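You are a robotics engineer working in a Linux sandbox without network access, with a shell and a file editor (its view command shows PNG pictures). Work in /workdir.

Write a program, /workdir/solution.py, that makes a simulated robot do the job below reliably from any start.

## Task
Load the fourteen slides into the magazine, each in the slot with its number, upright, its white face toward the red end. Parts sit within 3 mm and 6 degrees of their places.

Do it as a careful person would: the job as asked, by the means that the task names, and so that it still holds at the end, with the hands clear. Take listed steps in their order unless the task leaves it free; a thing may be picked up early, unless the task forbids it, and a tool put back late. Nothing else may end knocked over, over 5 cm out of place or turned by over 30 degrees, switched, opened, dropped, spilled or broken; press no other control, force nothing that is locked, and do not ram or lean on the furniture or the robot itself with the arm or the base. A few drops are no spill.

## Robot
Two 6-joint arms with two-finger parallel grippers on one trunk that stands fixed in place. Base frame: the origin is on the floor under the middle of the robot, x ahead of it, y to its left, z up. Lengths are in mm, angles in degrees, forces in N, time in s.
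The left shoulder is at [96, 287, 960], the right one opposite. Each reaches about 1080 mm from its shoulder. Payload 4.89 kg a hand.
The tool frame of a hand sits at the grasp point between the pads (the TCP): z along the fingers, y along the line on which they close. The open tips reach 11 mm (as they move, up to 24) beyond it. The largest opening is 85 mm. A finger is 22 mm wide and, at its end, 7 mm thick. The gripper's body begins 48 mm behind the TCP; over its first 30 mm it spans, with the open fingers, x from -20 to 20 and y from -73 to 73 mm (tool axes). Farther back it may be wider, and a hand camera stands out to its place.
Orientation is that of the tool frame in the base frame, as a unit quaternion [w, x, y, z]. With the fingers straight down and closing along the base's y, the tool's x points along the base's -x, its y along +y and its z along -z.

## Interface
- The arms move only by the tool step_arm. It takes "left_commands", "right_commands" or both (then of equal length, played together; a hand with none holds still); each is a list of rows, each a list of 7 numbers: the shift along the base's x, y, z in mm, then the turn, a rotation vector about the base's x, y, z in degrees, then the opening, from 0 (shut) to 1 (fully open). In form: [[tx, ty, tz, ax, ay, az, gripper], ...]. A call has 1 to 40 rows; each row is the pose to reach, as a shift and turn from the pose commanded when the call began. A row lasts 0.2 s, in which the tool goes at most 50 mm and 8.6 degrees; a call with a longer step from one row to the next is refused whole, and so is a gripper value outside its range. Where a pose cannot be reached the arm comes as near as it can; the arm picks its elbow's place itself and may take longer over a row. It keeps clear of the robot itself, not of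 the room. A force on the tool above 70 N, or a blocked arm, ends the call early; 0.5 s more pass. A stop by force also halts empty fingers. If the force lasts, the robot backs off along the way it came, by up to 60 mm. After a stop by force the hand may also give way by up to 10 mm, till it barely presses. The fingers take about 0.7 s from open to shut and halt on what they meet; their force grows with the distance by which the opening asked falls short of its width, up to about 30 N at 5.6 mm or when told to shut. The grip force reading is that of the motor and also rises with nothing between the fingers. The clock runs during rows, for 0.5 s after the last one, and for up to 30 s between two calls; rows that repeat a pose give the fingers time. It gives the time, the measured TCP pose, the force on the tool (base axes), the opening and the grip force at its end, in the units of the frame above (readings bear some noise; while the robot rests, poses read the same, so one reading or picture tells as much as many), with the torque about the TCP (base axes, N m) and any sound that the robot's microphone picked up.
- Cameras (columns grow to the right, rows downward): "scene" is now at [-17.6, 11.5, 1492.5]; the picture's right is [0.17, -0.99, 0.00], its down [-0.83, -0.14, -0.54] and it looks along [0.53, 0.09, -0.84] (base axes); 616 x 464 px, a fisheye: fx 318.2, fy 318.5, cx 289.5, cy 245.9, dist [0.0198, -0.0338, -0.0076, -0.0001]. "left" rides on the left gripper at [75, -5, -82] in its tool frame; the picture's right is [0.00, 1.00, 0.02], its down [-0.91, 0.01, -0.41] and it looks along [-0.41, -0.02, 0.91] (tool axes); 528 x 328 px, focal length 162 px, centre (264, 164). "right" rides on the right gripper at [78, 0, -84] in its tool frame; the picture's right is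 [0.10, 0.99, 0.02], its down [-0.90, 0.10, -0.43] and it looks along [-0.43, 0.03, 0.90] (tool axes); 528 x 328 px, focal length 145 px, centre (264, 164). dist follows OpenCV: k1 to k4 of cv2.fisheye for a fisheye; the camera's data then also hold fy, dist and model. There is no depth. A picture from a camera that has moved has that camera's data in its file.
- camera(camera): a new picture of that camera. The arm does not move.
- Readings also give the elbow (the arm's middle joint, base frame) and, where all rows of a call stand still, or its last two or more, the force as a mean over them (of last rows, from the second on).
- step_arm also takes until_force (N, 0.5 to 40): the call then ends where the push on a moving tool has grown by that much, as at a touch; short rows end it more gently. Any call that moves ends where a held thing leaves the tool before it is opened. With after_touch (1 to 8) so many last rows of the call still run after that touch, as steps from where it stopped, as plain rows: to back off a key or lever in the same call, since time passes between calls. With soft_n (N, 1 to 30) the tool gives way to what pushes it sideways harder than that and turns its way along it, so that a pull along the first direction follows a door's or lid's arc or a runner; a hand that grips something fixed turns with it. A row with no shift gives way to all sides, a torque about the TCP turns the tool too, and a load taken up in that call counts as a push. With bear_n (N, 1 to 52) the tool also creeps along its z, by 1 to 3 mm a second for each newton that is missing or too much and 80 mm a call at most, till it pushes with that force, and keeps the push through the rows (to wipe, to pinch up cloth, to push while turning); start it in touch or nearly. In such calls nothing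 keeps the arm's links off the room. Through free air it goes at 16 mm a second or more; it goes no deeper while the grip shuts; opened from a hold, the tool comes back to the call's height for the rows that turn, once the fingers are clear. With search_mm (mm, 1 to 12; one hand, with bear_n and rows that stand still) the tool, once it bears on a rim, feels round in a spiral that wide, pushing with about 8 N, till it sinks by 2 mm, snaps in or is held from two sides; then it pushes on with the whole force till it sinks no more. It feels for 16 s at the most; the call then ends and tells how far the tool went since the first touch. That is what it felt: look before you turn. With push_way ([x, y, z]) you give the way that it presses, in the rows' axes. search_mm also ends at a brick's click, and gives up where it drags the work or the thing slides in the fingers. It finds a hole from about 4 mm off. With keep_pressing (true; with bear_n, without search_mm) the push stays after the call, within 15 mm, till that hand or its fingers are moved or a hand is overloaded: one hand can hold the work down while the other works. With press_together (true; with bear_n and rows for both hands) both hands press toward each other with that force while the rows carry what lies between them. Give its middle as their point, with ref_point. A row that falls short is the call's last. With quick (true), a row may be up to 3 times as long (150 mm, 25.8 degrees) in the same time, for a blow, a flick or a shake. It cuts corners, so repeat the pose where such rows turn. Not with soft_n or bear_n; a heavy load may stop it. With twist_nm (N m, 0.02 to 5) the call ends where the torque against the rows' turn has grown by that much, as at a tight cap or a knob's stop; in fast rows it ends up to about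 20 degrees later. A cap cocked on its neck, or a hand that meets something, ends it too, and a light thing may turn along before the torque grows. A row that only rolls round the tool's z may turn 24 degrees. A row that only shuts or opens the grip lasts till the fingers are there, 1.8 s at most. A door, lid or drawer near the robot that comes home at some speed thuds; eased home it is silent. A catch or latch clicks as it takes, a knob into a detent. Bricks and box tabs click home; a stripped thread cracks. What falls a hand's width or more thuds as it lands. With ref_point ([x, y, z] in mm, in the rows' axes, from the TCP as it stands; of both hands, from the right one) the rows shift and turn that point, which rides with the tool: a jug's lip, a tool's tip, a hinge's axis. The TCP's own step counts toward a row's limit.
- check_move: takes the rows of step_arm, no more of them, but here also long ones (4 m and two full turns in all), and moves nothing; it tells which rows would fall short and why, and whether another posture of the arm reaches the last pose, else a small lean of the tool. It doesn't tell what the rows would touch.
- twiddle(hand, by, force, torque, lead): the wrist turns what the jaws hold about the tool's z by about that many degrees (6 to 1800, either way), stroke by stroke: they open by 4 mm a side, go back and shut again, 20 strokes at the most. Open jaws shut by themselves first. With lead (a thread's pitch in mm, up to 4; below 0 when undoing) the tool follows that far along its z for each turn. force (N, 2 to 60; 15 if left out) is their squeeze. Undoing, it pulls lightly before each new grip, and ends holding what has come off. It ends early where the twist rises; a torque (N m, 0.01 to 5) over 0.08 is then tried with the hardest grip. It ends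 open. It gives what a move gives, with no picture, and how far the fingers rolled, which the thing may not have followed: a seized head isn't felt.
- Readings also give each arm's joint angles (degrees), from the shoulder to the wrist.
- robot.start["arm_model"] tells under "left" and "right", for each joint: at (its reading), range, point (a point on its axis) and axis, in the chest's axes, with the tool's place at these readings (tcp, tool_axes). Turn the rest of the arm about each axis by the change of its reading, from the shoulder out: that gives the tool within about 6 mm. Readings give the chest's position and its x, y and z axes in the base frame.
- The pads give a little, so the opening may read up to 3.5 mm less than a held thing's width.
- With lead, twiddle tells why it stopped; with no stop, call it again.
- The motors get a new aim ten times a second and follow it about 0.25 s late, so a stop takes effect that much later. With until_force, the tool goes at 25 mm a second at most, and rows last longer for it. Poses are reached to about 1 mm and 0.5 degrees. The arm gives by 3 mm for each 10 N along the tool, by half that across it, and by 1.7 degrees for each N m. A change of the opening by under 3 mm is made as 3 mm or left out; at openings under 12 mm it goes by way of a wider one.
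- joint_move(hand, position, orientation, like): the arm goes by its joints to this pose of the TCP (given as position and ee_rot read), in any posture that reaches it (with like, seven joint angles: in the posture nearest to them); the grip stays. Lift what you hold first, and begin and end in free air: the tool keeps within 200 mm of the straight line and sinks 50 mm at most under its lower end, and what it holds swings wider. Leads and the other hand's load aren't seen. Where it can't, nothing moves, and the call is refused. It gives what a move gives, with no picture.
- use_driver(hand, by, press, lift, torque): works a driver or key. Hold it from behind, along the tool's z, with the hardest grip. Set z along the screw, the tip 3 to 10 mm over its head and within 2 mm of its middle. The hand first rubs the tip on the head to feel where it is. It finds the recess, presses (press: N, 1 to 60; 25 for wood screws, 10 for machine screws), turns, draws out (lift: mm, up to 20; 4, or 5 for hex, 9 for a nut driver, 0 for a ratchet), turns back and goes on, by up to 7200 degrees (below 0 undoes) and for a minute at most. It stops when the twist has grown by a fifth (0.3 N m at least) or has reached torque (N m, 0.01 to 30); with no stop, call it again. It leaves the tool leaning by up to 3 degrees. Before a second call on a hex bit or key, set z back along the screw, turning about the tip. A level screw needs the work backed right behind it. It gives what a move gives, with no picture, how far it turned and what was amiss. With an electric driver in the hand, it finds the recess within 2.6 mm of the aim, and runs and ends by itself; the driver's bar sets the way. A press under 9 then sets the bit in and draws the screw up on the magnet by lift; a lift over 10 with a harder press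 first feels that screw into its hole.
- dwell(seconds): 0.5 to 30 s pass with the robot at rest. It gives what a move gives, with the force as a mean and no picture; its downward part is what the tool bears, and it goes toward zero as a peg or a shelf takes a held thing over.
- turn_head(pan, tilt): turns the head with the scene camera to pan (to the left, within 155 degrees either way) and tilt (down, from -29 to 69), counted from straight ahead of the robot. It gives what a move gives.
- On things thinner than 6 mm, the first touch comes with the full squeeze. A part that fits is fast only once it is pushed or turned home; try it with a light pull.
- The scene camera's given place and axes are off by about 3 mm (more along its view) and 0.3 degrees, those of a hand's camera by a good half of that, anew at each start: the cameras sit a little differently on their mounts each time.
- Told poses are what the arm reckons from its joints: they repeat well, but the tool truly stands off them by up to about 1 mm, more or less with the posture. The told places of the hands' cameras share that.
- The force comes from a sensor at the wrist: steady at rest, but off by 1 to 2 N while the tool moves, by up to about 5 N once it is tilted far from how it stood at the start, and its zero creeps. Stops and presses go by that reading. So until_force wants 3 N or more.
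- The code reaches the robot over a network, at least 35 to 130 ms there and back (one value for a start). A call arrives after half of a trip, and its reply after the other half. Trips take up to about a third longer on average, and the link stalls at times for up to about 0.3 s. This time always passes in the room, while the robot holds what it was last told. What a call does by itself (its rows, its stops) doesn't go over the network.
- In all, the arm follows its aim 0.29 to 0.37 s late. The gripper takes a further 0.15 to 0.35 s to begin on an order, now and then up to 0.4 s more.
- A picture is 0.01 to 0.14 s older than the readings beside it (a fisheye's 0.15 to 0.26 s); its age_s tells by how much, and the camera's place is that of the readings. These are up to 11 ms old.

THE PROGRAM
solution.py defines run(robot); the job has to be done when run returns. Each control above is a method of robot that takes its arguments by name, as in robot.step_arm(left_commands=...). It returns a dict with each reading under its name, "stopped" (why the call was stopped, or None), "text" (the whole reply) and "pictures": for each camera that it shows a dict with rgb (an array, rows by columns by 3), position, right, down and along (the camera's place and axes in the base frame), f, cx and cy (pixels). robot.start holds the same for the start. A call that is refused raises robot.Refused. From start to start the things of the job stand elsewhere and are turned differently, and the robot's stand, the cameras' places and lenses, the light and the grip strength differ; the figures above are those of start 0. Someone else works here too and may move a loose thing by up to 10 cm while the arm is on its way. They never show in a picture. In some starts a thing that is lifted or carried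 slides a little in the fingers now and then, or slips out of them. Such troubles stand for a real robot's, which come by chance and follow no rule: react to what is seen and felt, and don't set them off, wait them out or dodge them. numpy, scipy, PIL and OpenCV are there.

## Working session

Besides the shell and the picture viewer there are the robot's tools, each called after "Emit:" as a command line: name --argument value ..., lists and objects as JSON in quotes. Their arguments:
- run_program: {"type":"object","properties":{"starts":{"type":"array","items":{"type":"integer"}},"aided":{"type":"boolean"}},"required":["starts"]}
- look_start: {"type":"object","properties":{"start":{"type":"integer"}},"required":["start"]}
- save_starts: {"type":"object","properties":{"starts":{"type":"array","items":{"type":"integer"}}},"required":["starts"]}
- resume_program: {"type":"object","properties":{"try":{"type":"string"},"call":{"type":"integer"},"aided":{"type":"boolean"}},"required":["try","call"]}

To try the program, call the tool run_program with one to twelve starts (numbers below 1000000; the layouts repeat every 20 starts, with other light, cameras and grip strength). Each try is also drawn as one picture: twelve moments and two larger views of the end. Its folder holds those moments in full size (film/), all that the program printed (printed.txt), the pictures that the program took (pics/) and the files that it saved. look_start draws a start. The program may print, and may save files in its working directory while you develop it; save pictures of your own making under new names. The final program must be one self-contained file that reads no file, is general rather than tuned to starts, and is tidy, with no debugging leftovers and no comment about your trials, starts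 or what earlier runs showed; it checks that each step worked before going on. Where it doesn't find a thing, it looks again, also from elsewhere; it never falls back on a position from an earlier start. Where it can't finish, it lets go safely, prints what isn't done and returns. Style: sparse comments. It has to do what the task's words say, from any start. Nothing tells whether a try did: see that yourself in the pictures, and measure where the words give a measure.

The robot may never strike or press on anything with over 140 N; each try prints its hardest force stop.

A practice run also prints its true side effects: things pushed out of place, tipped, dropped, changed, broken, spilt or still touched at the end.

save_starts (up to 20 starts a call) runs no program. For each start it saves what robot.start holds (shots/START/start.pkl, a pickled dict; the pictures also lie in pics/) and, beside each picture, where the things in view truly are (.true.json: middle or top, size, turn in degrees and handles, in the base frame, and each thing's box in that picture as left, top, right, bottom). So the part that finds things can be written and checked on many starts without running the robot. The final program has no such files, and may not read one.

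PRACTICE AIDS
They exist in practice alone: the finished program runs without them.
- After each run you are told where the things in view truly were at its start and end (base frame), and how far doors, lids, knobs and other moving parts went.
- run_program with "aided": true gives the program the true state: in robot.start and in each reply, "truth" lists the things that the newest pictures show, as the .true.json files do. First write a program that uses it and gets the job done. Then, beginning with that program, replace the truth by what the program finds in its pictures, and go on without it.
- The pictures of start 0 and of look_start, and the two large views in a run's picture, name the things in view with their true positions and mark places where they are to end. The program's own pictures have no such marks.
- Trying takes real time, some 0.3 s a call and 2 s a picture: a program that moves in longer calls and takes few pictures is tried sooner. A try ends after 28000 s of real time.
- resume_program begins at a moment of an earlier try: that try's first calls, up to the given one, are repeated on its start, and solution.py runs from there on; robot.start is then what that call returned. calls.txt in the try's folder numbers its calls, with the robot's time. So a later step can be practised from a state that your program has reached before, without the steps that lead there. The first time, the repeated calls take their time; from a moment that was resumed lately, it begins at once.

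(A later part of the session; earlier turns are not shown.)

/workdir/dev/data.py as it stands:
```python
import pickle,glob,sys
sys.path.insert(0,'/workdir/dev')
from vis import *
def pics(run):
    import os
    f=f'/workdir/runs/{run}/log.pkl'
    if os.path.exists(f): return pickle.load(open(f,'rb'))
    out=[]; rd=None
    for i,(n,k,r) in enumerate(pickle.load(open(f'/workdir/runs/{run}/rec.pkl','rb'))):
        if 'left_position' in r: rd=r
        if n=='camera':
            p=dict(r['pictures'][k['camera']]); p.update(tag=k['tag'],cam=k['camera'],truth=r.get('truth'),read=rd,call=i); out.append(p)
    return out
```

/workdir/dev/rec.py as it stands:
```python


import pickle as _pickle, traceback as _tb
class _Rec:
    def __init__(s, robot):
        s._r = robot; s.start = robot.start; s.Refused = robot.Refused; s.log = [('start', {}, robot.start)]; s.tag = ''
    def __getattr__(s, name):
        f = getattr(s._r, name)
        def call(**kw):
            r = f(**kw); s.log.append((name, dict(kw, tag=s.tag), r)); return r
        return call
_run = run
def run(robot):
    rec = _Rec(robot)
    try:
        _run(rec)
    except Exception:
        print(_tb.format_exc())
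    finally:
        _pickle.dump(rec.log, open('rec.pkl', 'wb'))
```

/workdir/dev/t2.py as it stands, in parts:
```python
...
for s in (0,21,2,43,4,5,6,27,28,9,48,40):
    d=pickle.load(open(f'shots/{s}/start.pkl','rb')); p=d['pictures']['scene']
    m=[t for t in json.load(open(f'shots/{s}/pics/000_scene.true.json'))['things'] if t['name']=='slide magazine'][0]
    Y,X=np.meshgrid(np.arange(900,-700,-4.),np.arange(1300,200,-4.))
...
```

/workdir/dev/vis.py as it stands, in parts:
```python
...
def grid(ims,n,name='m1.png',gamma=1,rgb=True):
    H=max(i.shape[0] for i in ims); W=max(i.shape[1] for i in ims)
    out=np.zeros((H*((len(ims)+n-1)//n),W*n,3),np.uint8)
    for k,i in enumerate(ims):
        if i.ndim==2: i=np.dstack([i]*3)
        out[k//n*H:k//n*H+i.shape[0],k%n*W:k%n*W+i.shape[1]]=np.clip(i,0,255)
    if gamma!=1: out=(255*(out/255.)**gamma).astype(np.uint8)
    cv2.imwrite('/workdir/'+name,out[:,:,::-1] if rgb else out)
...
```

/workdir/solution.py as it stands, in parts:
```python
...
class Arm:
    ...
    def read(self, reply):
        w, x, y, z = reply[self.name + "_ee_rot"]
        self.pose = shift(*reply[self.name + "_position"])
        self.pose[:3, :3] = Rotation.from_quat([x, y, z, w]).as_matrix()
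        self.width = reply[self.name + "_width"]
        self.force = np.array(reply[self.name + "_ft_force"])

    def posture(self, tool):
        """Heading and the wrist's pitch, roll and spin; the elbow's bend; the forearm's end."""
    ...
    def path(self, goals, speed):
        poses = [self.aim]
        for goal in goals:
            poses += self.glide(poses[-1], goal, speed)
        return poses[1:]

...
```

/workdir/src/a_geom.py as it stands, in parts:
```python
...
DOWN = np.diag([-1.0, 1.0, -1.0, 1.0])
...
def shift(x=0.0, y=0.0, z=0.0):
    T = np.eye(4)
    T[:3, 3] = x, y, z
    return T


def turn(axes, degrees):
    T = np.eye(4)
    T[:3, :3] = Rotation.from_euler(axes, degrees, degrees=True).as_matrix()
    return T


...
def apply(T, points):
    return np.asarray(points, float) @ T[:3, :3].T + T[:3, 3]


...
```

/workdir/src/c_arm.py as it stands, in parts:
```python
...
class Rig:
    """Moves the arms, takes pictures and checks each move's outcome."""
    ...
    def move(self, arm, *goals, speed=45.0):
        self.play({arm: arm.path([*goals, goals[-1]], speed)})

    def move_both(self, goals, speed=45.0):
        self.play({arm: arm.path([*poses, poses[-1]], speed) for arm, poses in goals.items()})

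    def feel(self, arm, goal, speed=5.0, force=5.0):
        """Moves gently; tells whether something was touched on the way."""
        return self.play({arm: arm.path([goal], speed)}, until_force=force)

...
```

Emit:
run_program --starts '[25,26,29,44,41]' --aided true

```text
start 25: the program ran to its end; ended at 421 s after 231 calls; force stops 0; side effects: none; picture: runs/009_start25/film.png
truly, at the start (base frame, mm): slide magazine middle [556.0, 162.0, 760.0], turned 40.0 degrees; mounted slide middle [659.0, 435.0, 778.0], turned 93.0 degrees; mounted slide middle [675.0, 367.0, 778.0], turned 97.0 degrees; mounted slide middle [789.0, 388.0, 803.0], turned -77.0 degrees; mounted slide middle [691.0, 526.0, 791.0], turned 103.0 degrees; mounted slide middle [726.0, 373.0, 791.0], turned 103.0 degrees; mounted slide middle [754.0, 540.0, 803.0], turned 103.0 degrees; mounted slide middle [708.0, 450.0, 791.0], turned -77.0 degrees; mounted slide middle [654.0, 20.0, 778.0], turned 104.0 degrees; mounted slide middle [781.0, -29.0, 803.0], turned -79.0 degrees; mounted slide middle [667.0, -61.0, 778.0], turned 96.0 degrees; mounted slide middle [702.0, 35.0, 791.0], turned -79.0 degrees; mounted slide middle [718.0, -41.0, 791.0], turned -79.0 degrees; mounted slide middle [766.0, 48.0, 803.0], turned 101.0 degrees; mounted slide middle [733.0, -118.0, 791.0], turned -79.0 degrees; sorting stand middle [708.0, 450.0, 766.0], turned -77.0 degrees
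truly, at the end (base frame, mm): slide magazine middle [556.0, 162.0, 760.0], turned 40.0 degrees; mounted slide middle [507.0, 119.0, 780.0], turned 130.0 degrees; mounted slide middle [515.0, 127.0, 780.0], turned 130.0 degrees; mounted slide middle [789.0, 388.0, 803.0], turned -77.0 degrees; mounted slide middle [525.0, 135.0, 780.0], turned 130.0 degrees; mounted slide middle [707.0, 448.0, 791.0], turned -77.0 degrees; mounted slide middle [561.0, 166.0, 780.0], turned 130.0 degrees; mounted slide middle [416.0, -8.0, 769.0], turned -34.0 degrees; mounted slide middle [570.0, 174.0, 780.0], turned 130.0 degrees; mounted slide middle [598.0, 197.0, 780.0], turned 130.0 degrees; mounted slide middle [643.0, -122.0, 759.0], turned 84.0 degrees; mounted slide middle [755.0, -65.0, 758.0], turned 101.0 degrees; mounted slide middle [731.0, -118.0, 791.0], turned -79.0 degrees; sorting stand middle [709.0, 450.0, 766.0], turned -77.0 degrees

start 26: the program ran to its end; ended at 491 s after 258 calls; force stops 0; side effects: none; picture: runs/009_start26/film.png
truly, at the start (base frame, mm): slide magazine middle [634.0, 104.0, 753.0], turned 88.0 degrees; mounted slide middle [740.0, -93.0, 795.0], turned 81.0 degrees; mounted slide middle [706.0, 359.0, 783.0], turned 93.0 degrees; mounted slide middle [767.0, 440.0, 795.0], turned -87.0 degrees; mounted slide middle [655.0, 342.0, 770.0], turned -89.0 degrees; mounted slide middle [710.0, 281.0, 783.0], turned 93.0 degrees; mounted slide middle [775.0, 284.0, 795.0], turned 93.0 degrees; mounted slide middle [676.0, -83.0, 783.0], turned -99.0 degrees; mounted slide middle [599.0, -149.0, 771.0], turned 81.0 degrees; mounted slide middle [602.0, -71.0, 770.0], turned 80.0 degrees; mounted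 slide middle [702.0, 437.0, 783.0], turned -87.0 degrees; mounted slide middle [663.0, -160.0, 783.0], turned 81.0 degrees; mounted slide middle [658.0, 268.0, 770.0], turned -83.0 degrees; mounted slide middle [727.0, -170.0, 795.0], turned -99.0 degrees; mounted slide middle [651.0, -237.0, 783.0], turned -99.0 degrees; sorting stand middle [663.0, -160.0, 758.0], turned -99.0 degrees
truly, at the end (base frame, mm): slide magazine middle [634.0, 104.0, 753.0], turned 88.0 degrees; mounted slide middle [559.0, -82.0, 745.0], turned -99.0 degrees; mounted slide middle [632.0, 61.0, 773.0], turned 178.0 degrees; mounted slide middle [617.0, 129.0, 774.0], turned 76.0 degrees; mounted slide middle [655.0, 342.0, 770.0], turned -89.0 degrees; mounted slide middle [424.0, 251.0, 738.0], turned -23.0 degrees; mounted slide middle [943.0, 373.0, 738.0], turned 55.0 degrees; mounted slide middle [631.0, 136.0, 777.0], turned 150.0 degrees; mounted slide middle [633.0, 123.0, 771.0], turned 179.0 degrees; mounted slide middle [636.0, 81.0, 782.0], turned 179.0 degrees; mounted slide middle [523.0, 123.0, 738.0], turned 53.0 degrees; mounted slide middle [581.0, -103.0, 749.0], turned 81.0 degrees; mounted slide middle [433.0, 178.0, 738.0], turned 81.0 degrees; mounted slide middle [765.0, -3.0, 738.0], turned -177.0 degrees; mounted slide middle [421.0, -15.0, 738.0], turned 98.0 degrees; sorting stand middle [706.0, 359.0, 758.0], turned -87.0 degrees

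start 29: the program ran to its end; ended at 118 s after 58 calls; force stops 0; side effects: none; picture: runs/009_start29/film.png
truly, at the start (base frame, mm): slide magazine middle [638.0, 38.0, 766.0], turned 111.0 degrees; mounted slide middle [674.0, 312.0, 784.0], turned 93.0 degrees; mounted slide middle [691.0, 236.0, 784.0], turned 101.0 degrees; mounted slide middle [700.0, 407.0, 797.0], turned 103.0 degrees; mounted slide middle [718.0, 331.0, 797.0], turned 103.0 degrees; mounted slide middle [763.0, 422.0, 809.0], turned 103.0 degrees; mounted slide middle [799.0, 270.0, 809.0], turned -77.0 degrees; mounted slide middle [736.0, 255.0, 797.0], turned -77.0 degrees; mounted slide middle [638.0, -122.0, 797.0], turned -71.0 degrees; mounted slide middle [663.0, -196.0, 797.0], turned -71.0 degrees; mounted slide middle [565.0, -145.0, 784.0], turned -68.0 degrees; mounted slide middle [700.0, -101.0, 809.0], turned 109.0 degrees; mounted slide middle [688.0, -270.0, 797.0], turned 109.0 degrees; mounted slide middle [591.0, -228.0, 784.0], turned -81.0 degrees; mounted slide middle [725.0, -175.0, 809.0], turned 109.0 degrees; sorting stand middle [663.0, -196.0, 772.0], turned -71.0 degrees
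truly, at the end (base frame, mm): slide magazine middle [638.0, 38.0, 766.0], turned 111.0 degrees; mounted slide middle [661.0, -24.0, 786.0], turned -159.0 degrees; mounted slide middle [534.0, 110.0, 751.0], turned -10.0 degrees; mounted slide middle [700.0, 407.0, 797.0], turned 103.0 degrees; mounted slide middle [718.0, 331.0, 797.0], turned 103.0 degrees; mounted slide middle [763.0, 422.0, 809.0], turned 103.0 degrees; mounted slide middle [799.0, 270.0, 809.0], turned -77.0 degrees; mounted slide middle [736.0, 255.0, 797.0], turned -77.0 degrees; mounted slide middle [638.0, -122.0, 797.0], turned -71.0 degrees; mounted slide middle [565.0, -145.0, 784.0], turned -68.0 degrees; mounted slide middle [700.0, -101.0, 809.0], turned 109.0 degrees; mounted slide middle [591.0, -228.0, 784.0], turned -81.0 degrees; sorting stand middle [663.0, -196.0, 772.0], turned -71.0 degrees; sorting stand middle [718.0, 331.0, 772.0], turned -77.0 degrees
Traceback (most recent call last):
  File "solution.py", line 344, in run
    a.held=None; rig.grip(a,62); o.held=inv(B)@Sl; rig.move(a,A@shift(z=-45),speed=15); robot.tag='take2'; rig.look(a); robot.tag='flatheld'; rig.look(o)
                                                   ~~~~~~~~^^^^^^^^^^^^^^^^^^^^^^^^^^^
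  File "solution.py", line 266, in move
    self.play({arm: arm.path([*goals, goals[-1]], speed)})
    ~~~~~~~~~^^^^^^^^^^^^^^^^^^^^^^^^^^^^^^^^^^^^^^^^^^^^^
  File "solution.py", line 258, in play
    raise Slipped(f"the slide slipped out of the {arm.name} hand")
<run_path>.Slipped: the slide slipped out of the right hand

During handling of the above exception, another exception occurred:

Traceback (most recent call last):
  File "solution.py", line 385, in run
    _run(rec)
    ~~~~^^^^^
  File "solution.py", line 361, in run
    rig.move_both({x:[x.aim@shift(z=-40),shift(y=x.side*100)@x.aim@shift(z=-40),park(x)] for x in rig.arms})
    ~~~~~~~~~~~~~^^^^^^^^^^^^^^^^^^^^^^^^^^^^^^^^^^^^^^^^^^^^^^^^^^^^^^^^^^^^^^^^^^^^^^^^^^^^^^^^^^^^^^^^^^^
  File "solution.py", line 269, in move_both
    self.play({arm: arm.path([*poses, poses[-1]], speed) for arm, poses in goals.items()})
    ~~~~~~~~~^^^^^^^^^^^^^^^^^^^^^^^^^^^^^^^^^^^^^^^^^^^^^^^^^^^^^^^^^^^^^^^^^^^^^^^^^^^^^
  File "solution.py", line 262, in play
    raise Trouble(stopped or "the arm fell short of its goal")
<run_path>.Trouble: the arm fell short of its goal

start 44: the program ran to its end; ended at 349 s after 191 calls; force stops 0; side effects: slide is still touched; picture: runs/009_start44/film.png
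truly, at the start (base frame, mm): slide magazine middle [662.0, 75.0, 749.0], turned -165.0 degrees; mounted slide middle [788.0, 406.0, 792.0], turned 113.0 degrees; mounted slide middle [699.0, 283.0, 768.0], turned 113.0 degrees; mounted slide middle [729.0, 380.0, 780.0], turned 113.0 degrees; mounted slide middle [723.0, 203.0, 767.0], turned -67.0 degrees; mounted slide middle [790.0, 237.0, 780.0], turned 113.0 degrees; mounted slide middle [759.0, 309.0, 780.0], turned -66.0 degrees; mounted slide middle [849.0, 262.0, 792.0], turned 113.0 degrees; mounted slide middle [706.0, -193.0, 767.0], turned -96.0 degrees; mounted slide middle [820.0, -197.0, 792.0], turned -91.0 degrees; mounted slide middle [755.0, -196.0, 780.0], turned -91.0 degrees; mounted slide middle [691.0, -118.0, 768.0], turned 90.0 degrees; mounted slide middle [754.0, -274.0, 780.0], turned 89.0 degrees; mounted slide middle [821.0, -119.0, 792.0], turned 89.0 degrees; mounted slide middle [756.0, -118.0, 780.0], turned -91.0 degrees; sorting stand middle [755.0, -196.0, 755.0], turned -91.0 degrees
truly, at the end (base frame, mm): slide magazine middle [662.0, 75.0, 749.0], turned -165.0 degrees; mounted slide middle [631.0, 80.0, 767.0], turned 30.0 degrees; mounted slide middle [448.0, 145.0, 735.0], turned 49.0 degrees; mounted slide middle [690.0, 83.0, 770.0], turned -74.0 degrees; mounted slide middle [706.0, 87.0, 767.0], turned -75.0 degrees; mounted slide middle [537.0, 154.0, 735.0], turned 38.0 degrees; mounted slide middle [727.0, 340.0, 767.0], turned -62.0 degrees; mounted slide middle [654.0, 74.0, 794.0], turned -74.0 degrees; mounted slide middle [820.0, -197.0, 792.0], turned -91.0 degrees; mounted slide middle [755.0, -196.0, 780.0], turned -91.0 degrees; mounted slide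 middle [515.0, -58.0, 907.0], turned -178.0 degrees; mounted slide middle [754.0, -274.0, 780.0], turned 89.0 degrees; mounted slide middle [821.0, -119.0, 792.0], turned 89.0 degrees; mounted slide middle [756.0, -118.0, 780.0], turned -91.0 degrees; sorting stand middle [755.0, -196.0, 755.0], turned -91.0 degrees; sorting stand middle [759.0, 309.0, 755.0], turned -67.0 degrees
Traceback (most recent call last):
  File "solution.py", line 351, in run
    rig.move_both({o:[park(o)],a:[shift(z=90)@Tg]}); rig.move(a,shift(z=26)@Tg)
    ~~~~~~~~~~~~~^^^^^^^^^^^^^^^^^^^^^^^^^^^^^^^^^^
  File "solution.py", line 269, in move_both
    self.play({arm: arm.path([*poses, poses[-1]], speed) for arm, poses in goals.items()})
    ~~~~~~~~~^^^^^^^^^^^^^^^^^^^^^^^^^^^^^^^^^^^^^^^^^^^^^^^^^^^^^^^^^^^^^^^^^^^^^^^^^^^^^
  File "solution.py", line 262, in play
    raise Trouble(stopped or "the arm fell short of its goal")
<run_path>.Trouble: stopped in row 2 (left hand): the arm was blocked; the commanded pose is now the measured one

During handling of the above exception, another exception occurred:

Traceback (most recent call last):
  File "solution.py", line 385, in run
    _run(rec)
    ~~~~^^^^^
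  File "solution.py", line 361, in run
    rig.move_both({x:[x.aim@shift(z=-40),shift(y=x.side*100)@x.aim@shift(z=-40),park(x)] for x in rig.arms})
    ~~~~~~~~~~~~~^^^^^^^^^^^^^^^^^^^^^^^^^^^^^^^^^^^^^^^^^^^^^^^^^^^^^^^^^^^^^^^^^^^^^^^^^^^^^^^^^^^^^^^^^^^
  File "solution.py", line 269, in move_both
    self.play({arm: arm.path([*poses, poses[-1]], speed) for arm, poses in goals.items()})
    ~~~~~~~~~^^^^^^^^^^^^^^^^^^^^^^^^^^^^^^^^^^^^^^^^^^^^^^^^^^^^^^^^^^^^^^^^^^^^^^^^^^^^^
  File "solution.py", line 262, in play
    raise Trouble(stopped or "the arm fell short of its goal")
<run_path>.Trouble: stopped in row 2 (left hand): the arm was blocked; the commanded pose is now the measured one

start 41: the program ran to its end; ended at 500 s after 242 calls; force stops 0; side effects: none; picture: runs/009_start41/film.png
truly, at the start (base frame, mm): slide magazine middle [639.0, 47.0, 754.0], turned -166.0 degrees; mounted slide middle [650.0, 258.0, 772.0], turned 91.0 degrees; mounted slide middle [685.0, -275.0, 784.0], turned 67.0 degrees; mounted slide middle [716.0, -204.0, 784.0], turned 67.0 degrees; mounted slide middle [712.0, 415.0, 784.0], turned -89.0 degrees; mounted slide middle [777.0, 416.0, 796.0], turned -89.0 degrees; mounted slide middle [714.0, 337.0, 784.0], turned 91.0 degrees; mounted slide middle [696.0, -118.0, 771.0], turned -110.0 degrees; mounted slide middle [807.0, -159.0, 796.0], turned 66.0 degrees; mounted slide middle [748.0, -133.0, 784.0], turned 66.0 degrees; mounted slide middle [776.0, -230.0, 796.0], turned 66.0 degrees; mounted slide middle [634.0, 317.0, 771.0], turned 93.0 degrees; mounted slide middle [780.0, 260.0, 796.0], turned 90.0 degrees; mounted slide middle [715.0, 259.0, 784.0], turned -90.0 degrees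; mounted slide middle [647.0, -165.0, 771.0], turned 58.0 degrees; sorting stand middle [716.0, -204.0, 759.0], turned -114.0 degrees
truly, at the end (base frame, mm): slide magazine middle [639.0, 47.0, 754.0], turned -166.0 degrees; mounted slide middle [691.0, 59.0, 774.0], turned -76.0 degrees; mounted slide middle [587.0, 33.0, 774.0], turned -76.0 degrees; mounted slide middle [702.0, -136.0, 755.0], turned 134.0 degrees; mounted slide middle [680.0, 57.0, 774.0], turned -76.0 degrees; mounted slide middle [545.0, 204.0, 739.0], turned 116.0 degrees; mounted slide middle [675.0, 344.0, 755.0], turned 75.0 degrees; mounted slide middle [634.0, 46.0, 774.0], turned -76.0 degrees; mounted slide middle [764.0, 72.0, 739.0], turned 90.0 degrees; mounted slide middle [376.0, -119.0, 739.0], turned -58.0 degrees; mounted slide middle [787.0, -429.0, 739.0], turned -82.0 degrees; mounted slide middle [408.0, 215.0, 739.0], turned 142.0 degrees; mounted slide middle [746.0, 338.0, 752.0], turned 1.0 degrees; mounted slide middle [716.0, 259.0, 785.0], turned -89.0 degrees; mounted slide middle [622.0, 42.0, 774.0], turned -76.0 degrees; sorting stand middle [713.0, 337.0, 759.0], turned -89.0 degrees
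```

```bash
cd /workdir && for s in 25 26 29 44 41; do echo == $s; cut -c1-200 runs/009_start$s/notes.txt; done
cat > dev/tail.py <<'E'
import sys,pickle,numpy as np
np.set_printoptions(suppress=True,precision=1,linewidth=200)
run,a,b=sys.argv[1],int(sys.argv[2]),int(sys.argv[3])
L=pickle.load(open(f'/workdir/runs/{run}/rec.pkl','rb'))
if a<0: a,b=len(L)+a,len(L)+b
for i in range(a,min(b,len(L))):
    n,k,r=L[i]
    if n!='step_arm': print(i,n,k); continue
    for h in('left','right'):
        if h+'_commands' in k:
            c=k[h+'_commands']; print(i,h[0],len(c),np.array(c[-1][:6]),round(c[-1][6]*85),'F' if 'until_force' in k else '','->',np.array(r[h+'_position']),'w',r[h+'_width'],np.array(r[h+'_ft_force']),np.array(r[h+'_joint angles']).round() if len(sys.argv)>4 else '')
    x={q:v for q,v in r.items() if q.split('_')[0] not in('left','right') and q not in('text','pictures','truth','clock','chest position','chest axes','head pan, tilt') and 'joints allow' not in q and v}
    if x: print('    ',str(x)[:330])
E
python dev/tail.py 009_start29 -10 0 j; python dev/tail.py 009_start44 -9 0 j
```

```text
== 25
B [-0.   0.7 -0.7] (array([ 34.1, -29.3,  35.8, 136.2]), np.float64(116.43276616804026), array([ 409. , -183.3, 1050.5])) 11.98252621806597
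every row is in reach
feel False [-0.3 -0.2 -0.4 -0.2  0.  -0.1]
both 49.9 49.9 [ 0.4 -1.   3.2] [ 0.4 -0.5 -1.4]
feel False [ 0.4 -0.2  0.3 -0.1 -0.1 -0.1]
both 49.9 49.9 [ 1.3 -1.5  2. ] [-0.3 -0.4  0.6]
skip {'name': 'mounted slide', 'centre': [708.0, 450.0, 791.0], 'size': [50.0, 3.0, 50.0], 'yaw': -77.0, 'tilt': 0, 'foot_top_z': [766.0, 816.0]}
skip {'name': 'mounted slide', 'centre': [789.0, 388.0, 803.0], 'size': [50.0, 3.0, 50.0], 'yaw': -77.0, 'tilt': 0, 'foot_top_z': [778.0, 828.0]}
B [-0.  -0.7 -0.7] (array([  11.4,   11.2,  -43.9, -105.9]), np.float64(140.98901718956216), array([ 283.4,  465.1, 1113.2])) 11.982526218066013
every row is in reach
feel False [ 0.6 -0.4  0.3 -0.2  0.1 -0. ]
both 49.9 49.9 [-0.2 -0.9  0.2] [ 0.7 -1.4  1.9]
feel False [-0.1  0.2  0.1  0.  -0.1 -0. ]
both 49.9 49.9 [ 0.4 -1.   0.3] [-0.1 -1.3  2.4]
skip {'name': 'mounted slide', 'centre': [733.0, -118.0, 791.0], 'size': [50.0, 3.0, 50.0], 'yaw': -79.0, 'tilt': 0, 'foot_top_z': [766.0, 816.0]}
== 26
skip {'name': 'mounted slide', 'centre': [655.0, 342.0, 770.0], 'size': [50.0, 3.0, 50.0], 'yaw': -89.0, 'tilt': 0, 'foot_top_z': [745.0, 795.0]}
B [-0.   0.7 -0.7] (array([ 24.3, -22.4,  40.1, 147.4]), np.float64(114.41435806283772), array([ 454.9, -241.7, 1053.4])) 12.001285062162516
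every row is in reach
feel False [ 0.1 -0.5  0.3  0.   0.2  0.2]
both 42.8 50.0 [1.1 0.3 4.3] [ 1.3 -1.8 -2.7]
trouble the slide slipped out of the right hand
trouble the slide slipped out of the left hand
B [-0.  -0.7 -0.7] (array([  1.2,   1.2, -45. , -91.7]), np.float64(130.09696311744722), array([ 381.2,  426.9, 1088. ])) 12.001285062162502
every row is in reach
feel False [ 0.1  0.2  0.  -0.  -0.1 -0.1]
both 50.0 50.0 [0.3 0.4 1.7] [ 1.3 -1.9 -0.2]
feel False [-0.2 -0.3  0.3 -0.1 -0.   0.1]
both 50.0 50.0 [0.4 0.4 1.3] [ 1.6 -1.9  0.6]
== 29
B [-0.   0.7 -0.7] (array([ 17.2, -16.5,  42.5, 156.4]), np.float64(119.80660600826661), array([ 436. , -303.8, 1077.1])) 12.001285062162516
every row is in reach
feel False [ 0.  -0.3  0.   0.   0.1 -0.2]
both 41.2 50.0 [-2.3  5.   7.3] [ 1.9 -3.  -6.5]
trouble the slide slipped out of the right hand
== 44
B [-0.   0.7 -0.7] (array([ 20.2, -19.1,  41.6, 152.5]), np.float64(113.80345754356651), array([ 469.7, -268.9, 1055.8])) 12.001285062162516
every row is in reach
feel False [ 0.   0.8 -0.4  0.2 -0.  -0.3]
both 42.8 50.0 [-0.1  1.   3.9] [ 1.6 -0.7 -2.8]
trouble the slide slipped out of the right hand
B [-0.  -0.7 -0.7] (array([ -2.5,  -2.5, -44.9, -86.4]), np.float64(125.14419384143854), array([ 418.1,  404.4, 1078.4])) 12.00128506216251
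every row is in reach
feel False [ 0.   0.4  0.   0.1  0.1 -0.1]
both 50.0 50.0 [1.1 1.6 1.3] [-0.8 -1.   0. ]
feel False [ 0.  -0.2  0.1  0.2  0.1 -0.1]
both 50.0 50.0 [1.1 1.2 1.2] [-1.  -1.1  0.8]
trouble stopped in row 2 (left hand): the arm was blocked; the commanded pose is now the measured one
== 41
trouble the slide slipped out of the left hand
B [-0.   0.7 -0.7] (array([ 18.1, -17.3,  42.2, 155.2]), np.float64(119.47606703256174), array([ 440. , -295.5, 1062.8])) 12.001285062162516
every row is in reach
feel False [-0.5  0.3 -0.7  0.   0.  -0.1]
both 49.6 50.0 [0.8 2.  1.5] [ 1.9 -0.4 -2.3]
feel False [ 0.2 -0.3  0.4  0.  -0.1 -0. ]
both 49.6 50.0 [ 0.6  1.3 -1.1] [1.5 1.1 1. ]
skip {'name': 'mounted slide', 'centre': [715.0, 259.0, 784.0], 'size': [50.0, 3.0, 50.0], 'yaw': -90.0, 'tilt': 0, 'foot_top_z': [759.0, 809.0]}
trouble the slide slipped out of the left hand
trouble the slide slipped out of the left hand
B [-0.  -0.7 -0.7] (array([ -6.3,  -6.2, -44.7, -81.2]), np.float64(127.00384722852404), array([ 404.8,  382.2, 1076. ])) 12.00128506216251
every row is in reach
feel False [-0.1 -0.  -0.7  0.1  0.2  0. ]
both 49.1 50.0 [0.  1.3 1.1] [ 2.4  1.6 -0.9]
feel False [-0.3  0.2  0.1 -0.  -0.2 -0.2]
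both 49.1 50.0 [0.9 0.4 0.2] [1.9 1.5 0.2]
trouble the slide slipped out of the right hand
49 l 14 [  4.3   2.8  -2.1  -5.   -0.4 -10. ] 42  -> [488.5 194.4 945.7] w 50.0 [0.1 0.5 0.1] [ -11.    1.    0.  128.  119.   46. -105.]
49 r 14 [-10.1   6.6  87.2  -1.4  62.1 -75.4] 62  -> [ 488.3 -142.   970.4] w 62.3 [-0.9  1.6  0.6] [ -4.   1.   0. 126. 124.  45. 175.]
50 l 40 [  -0.2 -130.3    0.1   -0.1    0.1   -0.2] 42  -> [488.2  63.8 945.6] w 50.0 [ 0.4  0.2 -0.6] [  7.   9.   0. 125. 141.  45. -80.]
50 r 40 [ -0.1 115.7  -0.3  -0.2  28.2 -28.3] 62  -> [488.2 -26.2 969.6] w 62.3 [-1.   0.7  1. ] [  12.    9.    0.  122.  142.   46. -124.]
51 l 6 [-0.1  0.   0.1 -0.  -0.1 -0. ] 42  -> [488.2  63.7 945.6] w 50.0 [ 0.2  0.3 -0.2] [  7.   9.   0. 125. 141.  45. -80.]
51 r 6 [ -0.1  14.5   0.    0.3 -28.1  28.3] 62  -> [487.6 -11.4 969.6] w 62.3 [-0.7  0.8  1.2] [  13.   11.    0.  121.  144.   46. -162.]
52 camera {'camera': 'right', 'tag': 'take'}
53 check_move {'right_commands': [[0.19999999999998863, 35.20053570062023, -35.30053570062023, -0.014112639413454186, -0.0748430954314207, 0.031001025177685354, 0.7294117647058823]], 'tag': 'take'}
54 r 10 [  0.2  35.2 -35.3  -0.   -0.1   0. ] 62 F -> [488.   23.3 934.4] w 62.3 [-0.7  1.   1.1] [  17.   17.    0.  120.  154.   48. -156.]
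55 r 2 [ 0.  0.  0. -0.  0.  0.] 42  -> [487.6  24.5 936.4] w 41.2 [-2.3  5.   7.3] [  17.   17.    0.  120.  154.   47. -156.]
56 l 2 [ 0.  0.  0.  0. -0. -0.] 62  -> [488.4  61.6 941.7] w 61.9 [ 0.2  0.5 -0.6] [  7.  10.   0. 125. 142.  45. -80.]
     {'heard': 'thud, thud'}
57 l 5 [-0.2 33.  33.9  0.  -0.1 -0. ] 62  -> [487.4  96.5 979.7] w 61.9 [-0.2  0.3 -0.5] [  2.   3.   0. 124. 129.  45. -87.]
58 l 28 [-87.7 323.9  31.3  35.3  35.2  85.1] 62  -> [ 487.8  225.  1008.2] w 61.9 [ 0.3  0.2 -0.3] [ -15.   -5.    0.  122.  103.   47. -111.]
58 r 28 [ -87.8 -444.    74.6   -0.1  -69.   166.2] 42  -> [487.9 -92.2 962.5] w 43.1 [-0.7  1.5  1.4] [   3.    5.    0.  125.  134.   45. -176.]
     {'right hand out of reach, approached as far as the arm can': 'row 4 (row 4: joint 6 at its end (1 is at the shoulder); short by 12.0 mm and 0.0 degrees)'}
183 camera {'camera': 'right', 'tag': 'take2'}
184 camera {'camera': 'left', 'tag': 'flatheld'}
185 r 9 [  0.   31.8 -31.4  -0.1  -0.1   0.1] 62 F -> [512.   49.  928.9] w 62.0 [-1.  -1.3  0.4] [ 19.  22.   0. 114. 155.  48. -64.]
186 r 2 [0. 0. 0. 0. 0. 0.] 42  -> [511.9  48.9 928.9] w 50.0 [-1.  -1.1  0.8] [ 19.  22.   0. 114. 155.  48. -64.]
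187 l 2 [ 0.  0.  0. -0.  0.  0.] 62  -> [512.1  95.5 911.8] w 62.4 [1.1 1.2 1.3] [  2.  14.   0. 125. 141.  45. -87.]
188 l 5 [-0.1 34.9 35.3 -0.1  0.   0.1] 62  -> [511.3 130.3 947. ] w 62.4 [1.8 0.6 0.5] [ -2.   7.   0. 124. 130.  45. -93.]
189 l 4 [  0. 130.   0.  -0.   0.   0.] 62  -> [511.9 259.8 946.9] w 62.4 [2.2 0.4 0.1] [ -19.    3.    0.  124.  109.   48. -116.]
189 r 4 [   0.1 -129.8   -0.1   -0.1   -0.1    0.1] 42  -> [512.4 -80.3 928.5] w 50.0 [-0.7 -1.3  0.2] [  4.  12.   0. 124. 141.  45. -84.]
190 l 16 [-111.8  159.9   63.    35.2   35.3   84.8] 62  -> [509.5 262.6 948.2] w 62.4 [1.5 0.6 1.2] [ -19.    2.    0.  124.  109.   48. -114.]
190 r 16 [132.4 150.9 -33.2 -31.5 -40.8  98.8] 42  -> [514.7 -78.3 928.6] w 50.0 [ 0.1 -1.2  0.5] [  5.  13.   0. 123. 140.  46. -85.]
     {'stopped': 'stopped in row 2 (left hand): the arm was blocked; the commanded pose is now the measured one', 'stops so far': 1, 'stopped in row 2 (left hand)': 'the arm was blocked; the commanded pose is now the measured one'}
191 l 19 [-109.5  157.4   61.8   34.7   34.2   83.5] 62  -> [508.2 265.  950.8] w 62.4 [1.4 0.6 0.5] [ -19.    2.    0.  124.  108.   49. -114.]
191 r 19 [-114.7 -341.7   81.4  -34.    35.3  -87.1] 42  -> [514.8 -82.1 932.4] w 50.0 [-0.7 -0.9  0.6] [  5.  12.   0. 123. 139.  46. -86.]
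     {'stopped': 'stopped in row 2 (left hand): the arm was blocked; the commanded pose is now the measured one', 'hardest press of base, trunk or arm so far': '31 N', 'stops so far': 2, 'stopped in row 2 (left hand)': 'the arm was blocked; the commanded pose is now the measured one'}
```

```bash
cd /workdir && for s in 41 26; do python dev/tail.py 009_start$s 0 999 | grep -B5 "left the tool" | cut -c1-170; done; ls runs/009_start44/film
```

```text
28 l 2 [0. 0. 0. 0. 0. 0.] 42  -> [634.4 316.9 808.5] w 50.0 [0.2 0.3 3.2] 
29 l 4 [-0.3  0.1 29.3 -0.   0.1  0.2] 42  -> [633.4 317.5 837.4] w 50.0 [ 0.5 -0.1 -0.5] 
30 l 3 [ 0.3 -0.2 64.5  0.  -0.2 -0.2] 42  -> [633.6 317.6 901.1] w 50.0 [-0.2 -0.3 -0.5] 
31 l 13 [-148.9 -117.2   33.4  -27.1  -34.2  -79.5] 42  -> [528.1 233.7 925.4] w 42.0 [ 1.4 -0.1 -0.1] 
31 r 13 [  99.   280.4 -140.8   27.7   33.3  -76.6] 85  -> [ 470.  -220.   909.6] w 85.3 [ 0.5  0.9 -0.5] 
     {'stopped': 'stopped in row 9 (left hand): the held thing left the tool; the commanded pose is now the measured one', 'heard': 'thud', 'stopped in row 9 (left hand)'
--
98 l 4 [   0.1 -130.    -0.3    0.1   -0.1   -0. ] 42  -> [484.9  70.  935.2] w 50.0 [1.3 0.3 0.5] 
98 r 4 [  0.1 130.2   0.1  -0.1  -0.1  -0.1] 85  -> [498.6  -9.1 869.7] w 85.3 [ 0.5  1.5 -0.4] 
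99 camera {'camera': 'right', 'tag': 'show'}
100 l 4 [  0.  130.1  -0.1  -0.1   0.1   0.1] 42  -> [485.5 197.9 935.1] w 41.6 [ 1.7 -0.7  0.7] 
100 r 4 [   0.2 -130.1   -0.1    0.1    0.1   -0.1] 85  -> [ 499.  -136.9  870.1] w 85.3 [ 0.6  1.9 -0.7] 
     {'stopped': 'stopped in row 4 (left hand): the held thing left the tool; the commanded pose is now the measured one', 'heard': 'thud, thud', 'stopped in row 4 (left 
--
109 camera {'camera': 'right', 'tag': 'show'}
110 l 4 [  0.3 130.    0.3  -0.    0.1  -0. ] 42  -> [485.  200.2 935.3] w 50.0 [ 1.5 -0.8  0.6] 
110 r 4 [  -0.  -130.    -0.    -0.     0.     0.1] 85  -> [ 498.7 -139.4  869.6] w 85.3 [0.6 2.  0.3] 
111 l 13 [293.9 115.3 -13.1  29.2  31.2  70.6] 42  -> [752.4 304.5 922.9] w 42.0 [ 0.3 -0.4  0. ] 
111 r 13 [ -98.8 -280.6  140.5  -27.8  -33.2   76.5] 85  -> [ 416.3 -373.   985.9] w 85.3 [-0.3  0.9  0. ] 
     {'stopped': 'stopped in row 11 (left hand): the held thing left the tool; the commanded pose is now the measured one', 'stopped in row 11 (left hand)': 'the held thi
--
198 r 2 [0. 0. 0. 0. 0. 0.] 42  -> [ 748.4 -133.   820.1] w 50.0 [ 0.4 -0.1  0.2] 
199 r 5 [-0.3 -0.  30.4 -0.  -0.  -0.3] 42  -> [ 747.8 -132.9  850.6] w 50.0 [ 0.4 -0.3 -0.6] 
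200 r 3 [ 0.1 -0.1 51.5 -0.  -0.1  0.1] 42  -> [ 747.9 -133.1  902.6] w 50.0 [-0.3 -0.1 -0.3] 
201 l 16 [  98.7 -186.7 -140.6  -27.9   33.2   76.6] 85  -> [498.8 233.7 869.3] w 85.3 [0.7 0.9 0.1] 
201 r 16 [-263.    26.9   32.7   21.5  -40.6   99.3] 42  -> [ 510.2 -109.1  932.5] w 42.0 [ 0.9  2.2 -0.6] 
     {'stopped': 'stopped in row 14 (right hand): the held thing left the tool; the commanded pose is now the measured one', 'heard': 'thud', 'stopped in row 14 (right ha
65 camera {'camera': 'right', 'tag': 'show'}
66 l 4 [  0.4 130.3   0.2  -0.    0.1  -0.2] 42  -> [480.2 257.1 934.3] w 50.0 [ 0.8 -0.9  1.1] 
66 r 4 [   0.1 -129.7    0.1    0.    -0.    -0. ] 85  -> [493.8 -82.3 868.4] w 85.2 [ 1.  -0.8  0. ] 
67 l 19 [213.  133.3 -13.1  12.3  48.3 125.1] 42  -> [563.1 309.7 928.8] w 42.0 [ 0.2 -0.3  0.8] 
67 r 19 [ -93.9 -337.7  141.6  -27.8  -33.2   76.5] 85  -> [ 439.1 -280.4  951.6] w 85.2 [ 0.2 -0.2 -0.3] 
     {'stopped': 'stopped in row 8 (left hand): the held thing left the tool; the commanded pose is now the measured one', 'heard': 'thud', 'stopped in row 8 (left hand)'
00_0s.png
01_18s.png
02_48s.png
03_65s.png
04_82s.png
05_109s.png
06_133s.png
07_172s.png
08_204s.png
09_243s.png
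10_310s.png
11_349s.png
```

View /workdir/runs/009_start44/film.png

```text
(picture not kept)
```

```bash
cd /workdir && cat > dev/t4.py <<'E'
from data import *
import json
def fish(p,X):
    d=X-p['position']; x,y,w=d@p['right'],d@p['down'],d@p['along']; r=np.hypot(x,y); t=np.arctan2(r,w); k=p['dist']
    td=t*(1+k[0]*t**2+k[1]*t**4+k[2]*t**6+k[3]*t**8)/r
    return np.stack([p['cx']+p['f']*x*td,p['cy']+p['fy']*y*td],-1)
ims=[]
for s in (0,21,2,43,4,5,6,27,28,9):
    d=pickle.load(open(f'shots/{s}/start.pkl','rb')); p=d['pictures']['scene']
    m=[t for t in json.load(open(f'shots/{s}/pics/000_scene.true.json'))['things'] if t['name']=='slide magazine'][0]
    Y,X=np.meshgrid(np.arange(1100,-500,-4.),np.arange(1500,0,-4.))
    q=fish(p,np.dstack([X,Y,X*0+m['foot_top_z'][0]])).astype(np.float32)
    im=cv2.remap(p['rgb'],q[...,0],q[...,1],cv2.INTER_CUBIC)
    for x in range(200,1500,200):
        for y in range(-400,1100,200): cv2.drawMarker(im,((1100-y)//4,(1500-x)//4),(255,255,0) if y==0 or x==600 else (0,255,255),0,5,1)
    cv2.putText(im,str(s),(5,20),0,.7,(255,0,0),2)
    ims.append(im); print(s,[pickle.load(open(f'shots/{s%20+k}/start.pkl','rb'))['left_position'] for k in (0,20,40)])
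grid(ims,4,gamma=.7)
sys.path.insert(0,'/workdir')
from solution import *
np.set_printoptions(suppress=True,precision=0)
L=pickle.load(open('runs/009_start44/rec.pkl','rb')); a=Arm('left',L[0][2]); best=[]
for i,(n,k,r) in enumerate(L):
    if 'left_position' in r: a.read(r); best.append((a.posture(a.pose)[2][1],i,a.posture(a.pose)[2],a.pose[:3,3]))
for b in sorted(best,key=lambda b:-b[0])[:12]: print(b[1:])
print(best[-3:])
E
python dev/t4.py
```

```text
0 [[598.0, 428.4, 1024.3], [490.8, 438.6, 1082.3], [508.4, 401.0, 1049.8]]
21 [[515.4, 218.3, 1038.6], [628.4, 289.6, 1059.9], [512.8, 225.9, 1090.1]]
2 [[577.0, 271.5, 1063.8], [666.2, 324.0, 1026.2], [662.7, 285.1, 1010.1]]
43 [[587.2, 240.2, 1001.9], [391.3, 604.4, 1003.4], [592.8, 195.3, 1043.0]]
4 [[508.3, 323.1, 1060.8], [577.4, 234.4, 1014.3], [579.0, 236.5, 1081.0]]
5 [[567.7, 455.1, 1071.8], [508.7, 393.2, 1029.6], [539.1, 440.3, 1049.3]]
6 [[592.7, 522.2, 1010.8], [480.2, 400.7, 1028.2], [602.8, 410.7, 1068.4]]
27 [[509.8, 233.1, 1073.8], [576.8, 367.9, 1050.6], [687.7, 373.3, 1034.9]]
28 [[504.7, 242.9, 1033.9], [407.1, 243.3, 975.4], [483.8, 283.0, 975.1]]
9 [[567.8, 265.9, 1099.1], [558.1, 263.1, 1015.2], [561.9, 310.2, 998.2]]
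(191, array([ 374.,  529., 1154.]), array([508., 265., 951.]))
(175, array([ 379.,  528., 1149.]), array([512., 261., 948.]))
(189, array([ 378.,  528., 1148.]), array([512., 260., 947.]))
(190, array([ 374.,  527., 1151.]), array([510., 263., 948.]))
(110, array([ 668.,  522., 1072.]), array([788., 406., 829.]))
(109, array([ 666.,  522., 1070.]), array([787., 406., 829.]))
(108, array([ 667.,  522., 1095.]), array([788., 406., 854.]))
(111, array([ 669.,  522., 1101.]), array([788., 406., 858.]))
(112, array([ 667.,  522., 1139.]), array([789., 406., 898.]))
(155, array([ 422.,  520., 1084.]), array([522., 262., 866.]))
(152, array([ 423.,  520., 1084.]), array([522., 262., 865.]))
(174, array([ 423.,  519., 1084.]), array([521., 261., 865.]))
[(np.float64(527.8856657092786), 189, array([ 378.,  528., 1148.]), array([512., 260., 947.])), (np.float64(527.2978323362408), 190, array([ 374.,  527., 1151.]), array([510., 263., 948.])), (np.float64(529.2626275502405), 191, array([ 374.,  529., 1154.]), array([508., 265., 951.]))]
```

View /workdir/m1.png

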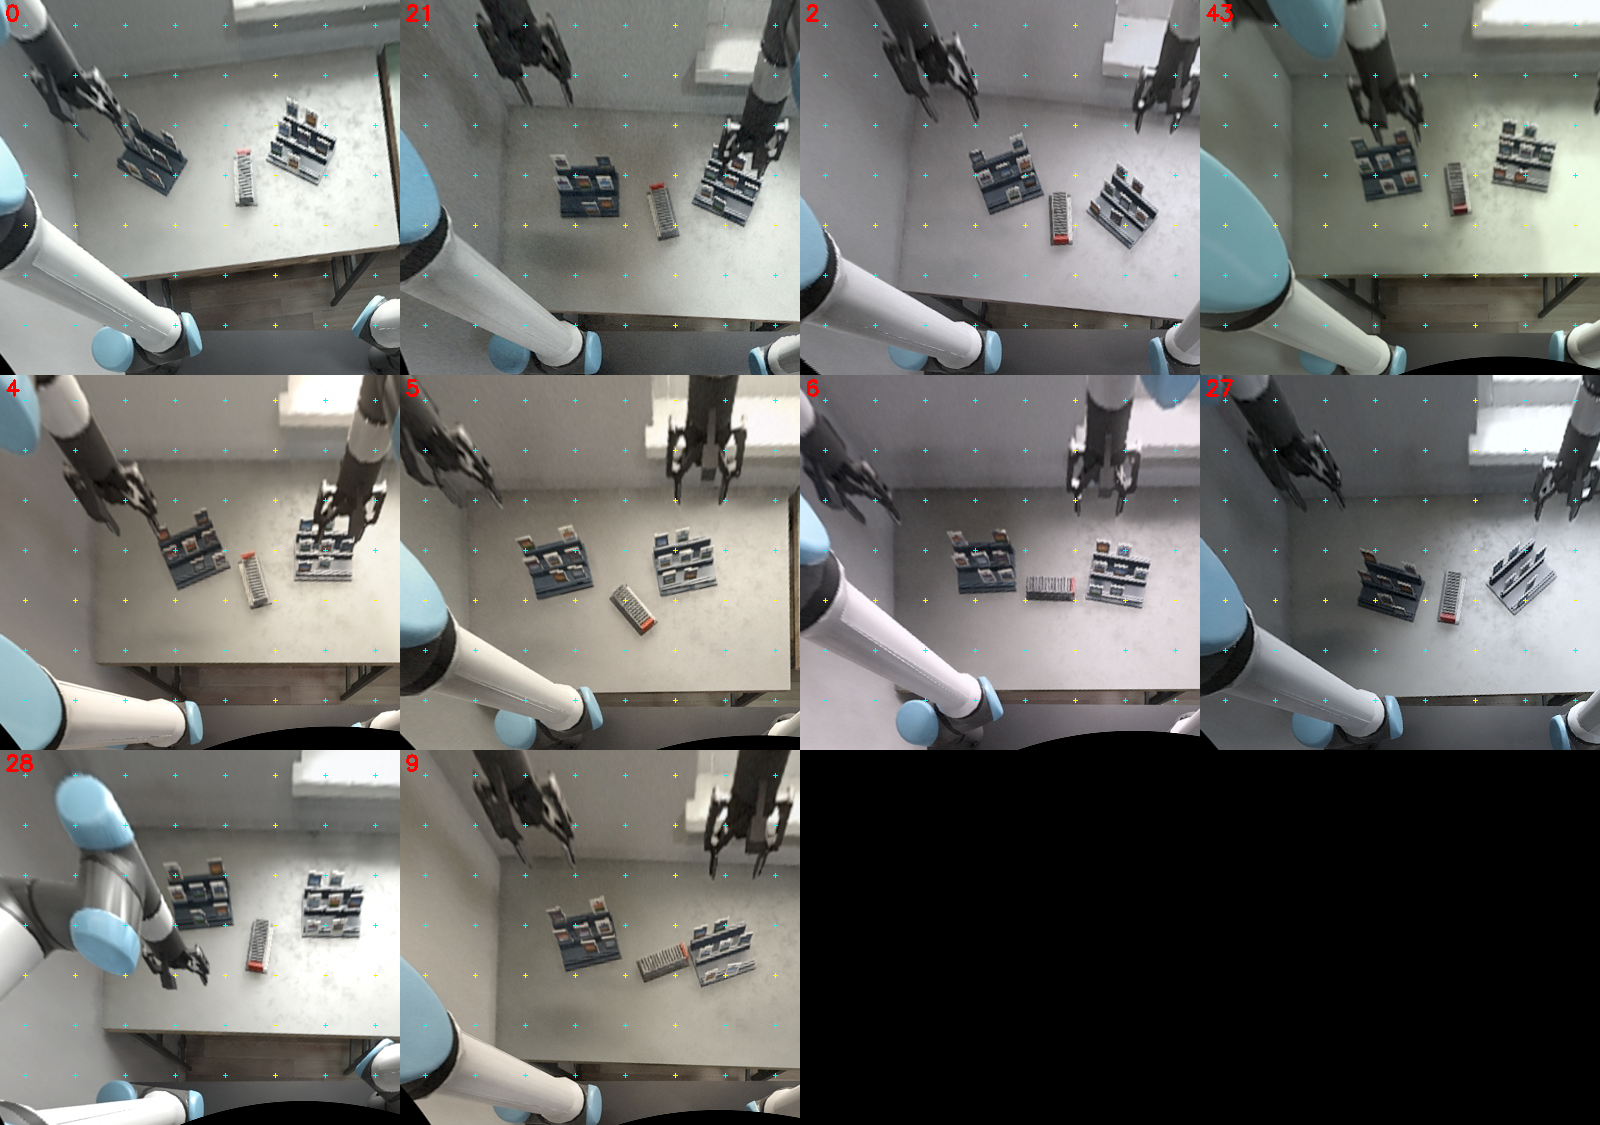

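```bash
cd /workdir && python - <<'E'
import pickle
L=pickle.load(open('runs/009_start44/rec.pkl','rb'))
print(L[190][2]['text'][:1800]); 
for i,(n,k,r) in enumerate(L):
    for q in r:
        if 'hardest' in q: print(i,q,r[q])
import numpy as np
np.set_printoptions(suppress=True,precision=1)
print(np.array(L[190][1]['left_commands'])[:4]);print(np.array(L[190][1]['right_commands'])[:4])
print(L[189][2]['clock'],L[190][2]['clock'],L[191][2]['clock'])
E
python dev/tail.py 009_start44 172 182 j
```

```text
clock: 348.2
left_position: [509.5, 262.6, 948.2]
left_ee_rot: [0.264, 0.645, 0.665, -0.268]
left_ft_force: [1.5, 0.6, 1.2]
left_ft_torque: [-0.03, 0.17, -0.12]
left_width: 62.4
left_grip_force: 0.0
left_joint angles: [-18.9, 2.5, 0.0, 124.2, 109.4, 48.5, -113.8]
left_elbow: [79.1, 419.0, 1385.0]
right_position: [514.7, -78.3, 928.6]
right_ee_rot: [-0.27, 0.667, -0.643, -0.26]
right_ft_force: [0.1, -1.2, 0.5]
right_ft_torque: [0.11, -0.02, 0.09]
right_width: 50.0
right_grip_force: 32.2
right_joint angles: [4.9, 12.8, 0.0, 122.8, 140.4, 46.2, -85.2]
right_elbow: [153.1, -405.0, 1375.0]
left joints allow a turn about the tool's z of: [60.0, -290.0]
right joints allow a turn about the tool's z of: [260.0, -90.0]
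the left forearm leant on something, up to 23 N
chest position: [0.1, -0.4, 960.0]
chest axes: [[1.0, 0.0004, 0.0], [-0.0004, 1.0, 0.0006], [0.0, -0.0006, 1.0]]
head pan, tilt: [5.0, 46.0]
stops so far: 1
stopped in row 2 (left hand): the arm was blocked; the commanded pose is now the measured one
191 hardest press of base, trunk or arm so far 31 N
[[ -8.   11.4   4.5   3.1   4.3   4.2   0.7]
 [-16.   22.8   9.    6.3   8.3   8.7   0.7]
 [-24.   34.3  13.5   9.4  12.1  13.6   0.7]
 [-31.9  45.7  18.   12.5  15.6  18.7   0.7]]
[[  8.8  10.1  -2.2  -2.9  -3.7   5.4   0.5]
 [ 17.7  20.1  -4.4  -5.8  -7.3  11.    0.5]
 [ 26.5  30.2  -6.6  -8.5 -10.7  16.8   0.5]
 [ 35.3  40.2  -8.8 -11.2 -14.1  22.8   0.5]]
347.2 348.2 349.2
172 l 4 [   0.1 -129.9    0.2    0.    -0.     0.1] 85  -> [522.4 131.1 865.5] w 84.8 [0.8 1.5 0.4] [  0.  19.   0. 121. 131.  51.  77.]
172 r 4 [  0.2 129.8   0.1  -0.   -0.   -0. ] 42  -> [508.5  52.2 930.8] w 50.0 [-0.3 -1.5  0.3] [ 22.  20.   0. 116. 160.  57. -50.]
173 camera {'camera': 'left', 'tag': 'show'}
174 l 4 [ -0.2 130.1  -0.    0.1  -0.   -0. ] 85  -> [521.4 261.4 865.1] w 84.8 [1.5 0.6 1. ] [-15.  15.   0. 122. 117.  54.  58.]
174 r 4 [  -0.3 -130.2    0.1    0.    -0.    -0. ] 42  -> [507.8 -77.9 931.2] w 50.0 [-0.8 -0.9  0.6] [  7.  10.   0. 126. 151.  52. -68.]
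175 l 23 [  -9.7   -1.    81.8  -10.2 -116.4 -126.9] 62  -> [512.5 260.7 947.6] w 62.0 [1.  0.9 0.8] [ -19.    3.    0.  124.  109.   48. -116.]
175 r 23 [ 4.1 -2.8 -2.3  5.  -0.4 10. ] 42  -> [512.3 -81.3 929.1] w 50.0 [-0.4 -1.3  0.4] [  4.  12.   0. 124. 140.  45. -84.]
176 l 4 [  -0.2 -130.2   -0.3    0.     0.    -0.1] 62  -> [511.8 129.8 947.4] w 62.0 [1.7 1.3 0.3] [ -2.   7.   0. 124. 129.  45. -93.]
176 r 4 [ -0.1 130.2  -0.1   0.   -0.1   0.2] 42  -> [512.1  49.2 929. ] w 50.0 [-1. -1.  0.] [ 19.  22.   0. 114. 154.  48. -64.]
177 camera {'camera': 'left', 'tag': 'take'}
178 check_move {'left_commands': [[0.10000000000002274, -35.072108575874054, -35.528962825366534, -0.05154811123545711, -0.059358616712102144, 0.0684410601002425, 0.7294117647058823]], 'tag': 'take'}
179 l 10 [  0.1 -35.1 -35.5  -0.1  -0.1   0.1] 62 F -> [512.   95.4 911.7] w 62.0 [0.9 1.2 1.2] [  2.  14.   0. 125. 141.  45. -87.]
180 l 2 [0. 0. 0. 0. 0. 0.] 42  -> [512.1  95.6 911.9] w 50.0 [1.1 1.6 1.3] [  2.  14.   0. 125. 141.  45. -87.]
181 r 2 [ 0.  0.  0.  0.  0. -0.] 62  -> [512.2  49.  928.9] w 62.0 [-0.8 -0.9  0.3] [ 19.  22.   0. 114. 154.  48. -64.]
```

View /workdir/runs/009_start44/film/11_349s.png

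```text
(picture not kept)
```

```bash
cd /workdir && cat > dev/ex7.py <<'E'
class View:
    def __init__(s,p,e=np.eye(4),b=None):
        s.pose=shift(*p['position']); s.pose[:3,:3]=np.array([p['right'],p['down'],p['along']]).T
def run(robot):
    np.set_printoptions(suppress=True,precision=0)
    rig=Rig(robot); L,R=rig.arms
    def tl(p,yaw,pitch=0): return shift(*p)@turn('ZY',[yaw,-pitch])@DOWN
    rig.move_both({L:[tl([450,100,1000],0)],R:[tl([400,-420,1010],0)]})
    robot.turn_head(pan=55,tilt=25); robot.camera(camera='scene')
    L.opening=20
    for x,z in ((600,1000),(600,1150),(400,1150),(400,1000)):
        try:
            rig.move(L,tl([x,480,z],90,75))
            t=rig.feel(L,tl([x,760,z],90,75),speed=8,force=4); print(x,z,t,apply(L.pose,[0,0,24]),L.posture(L.pose)[2])
        except Trouble as e: print(x,z,e,L.pose[:3,3],L.posture(L.pose)[2])
        rig.move(L,tl([x,480,z],90,75))
E
cat src/a_geom.py src/c_arm.py dev/ex7.py dev/rec.py > solution.py
```

```text
(no output)
```

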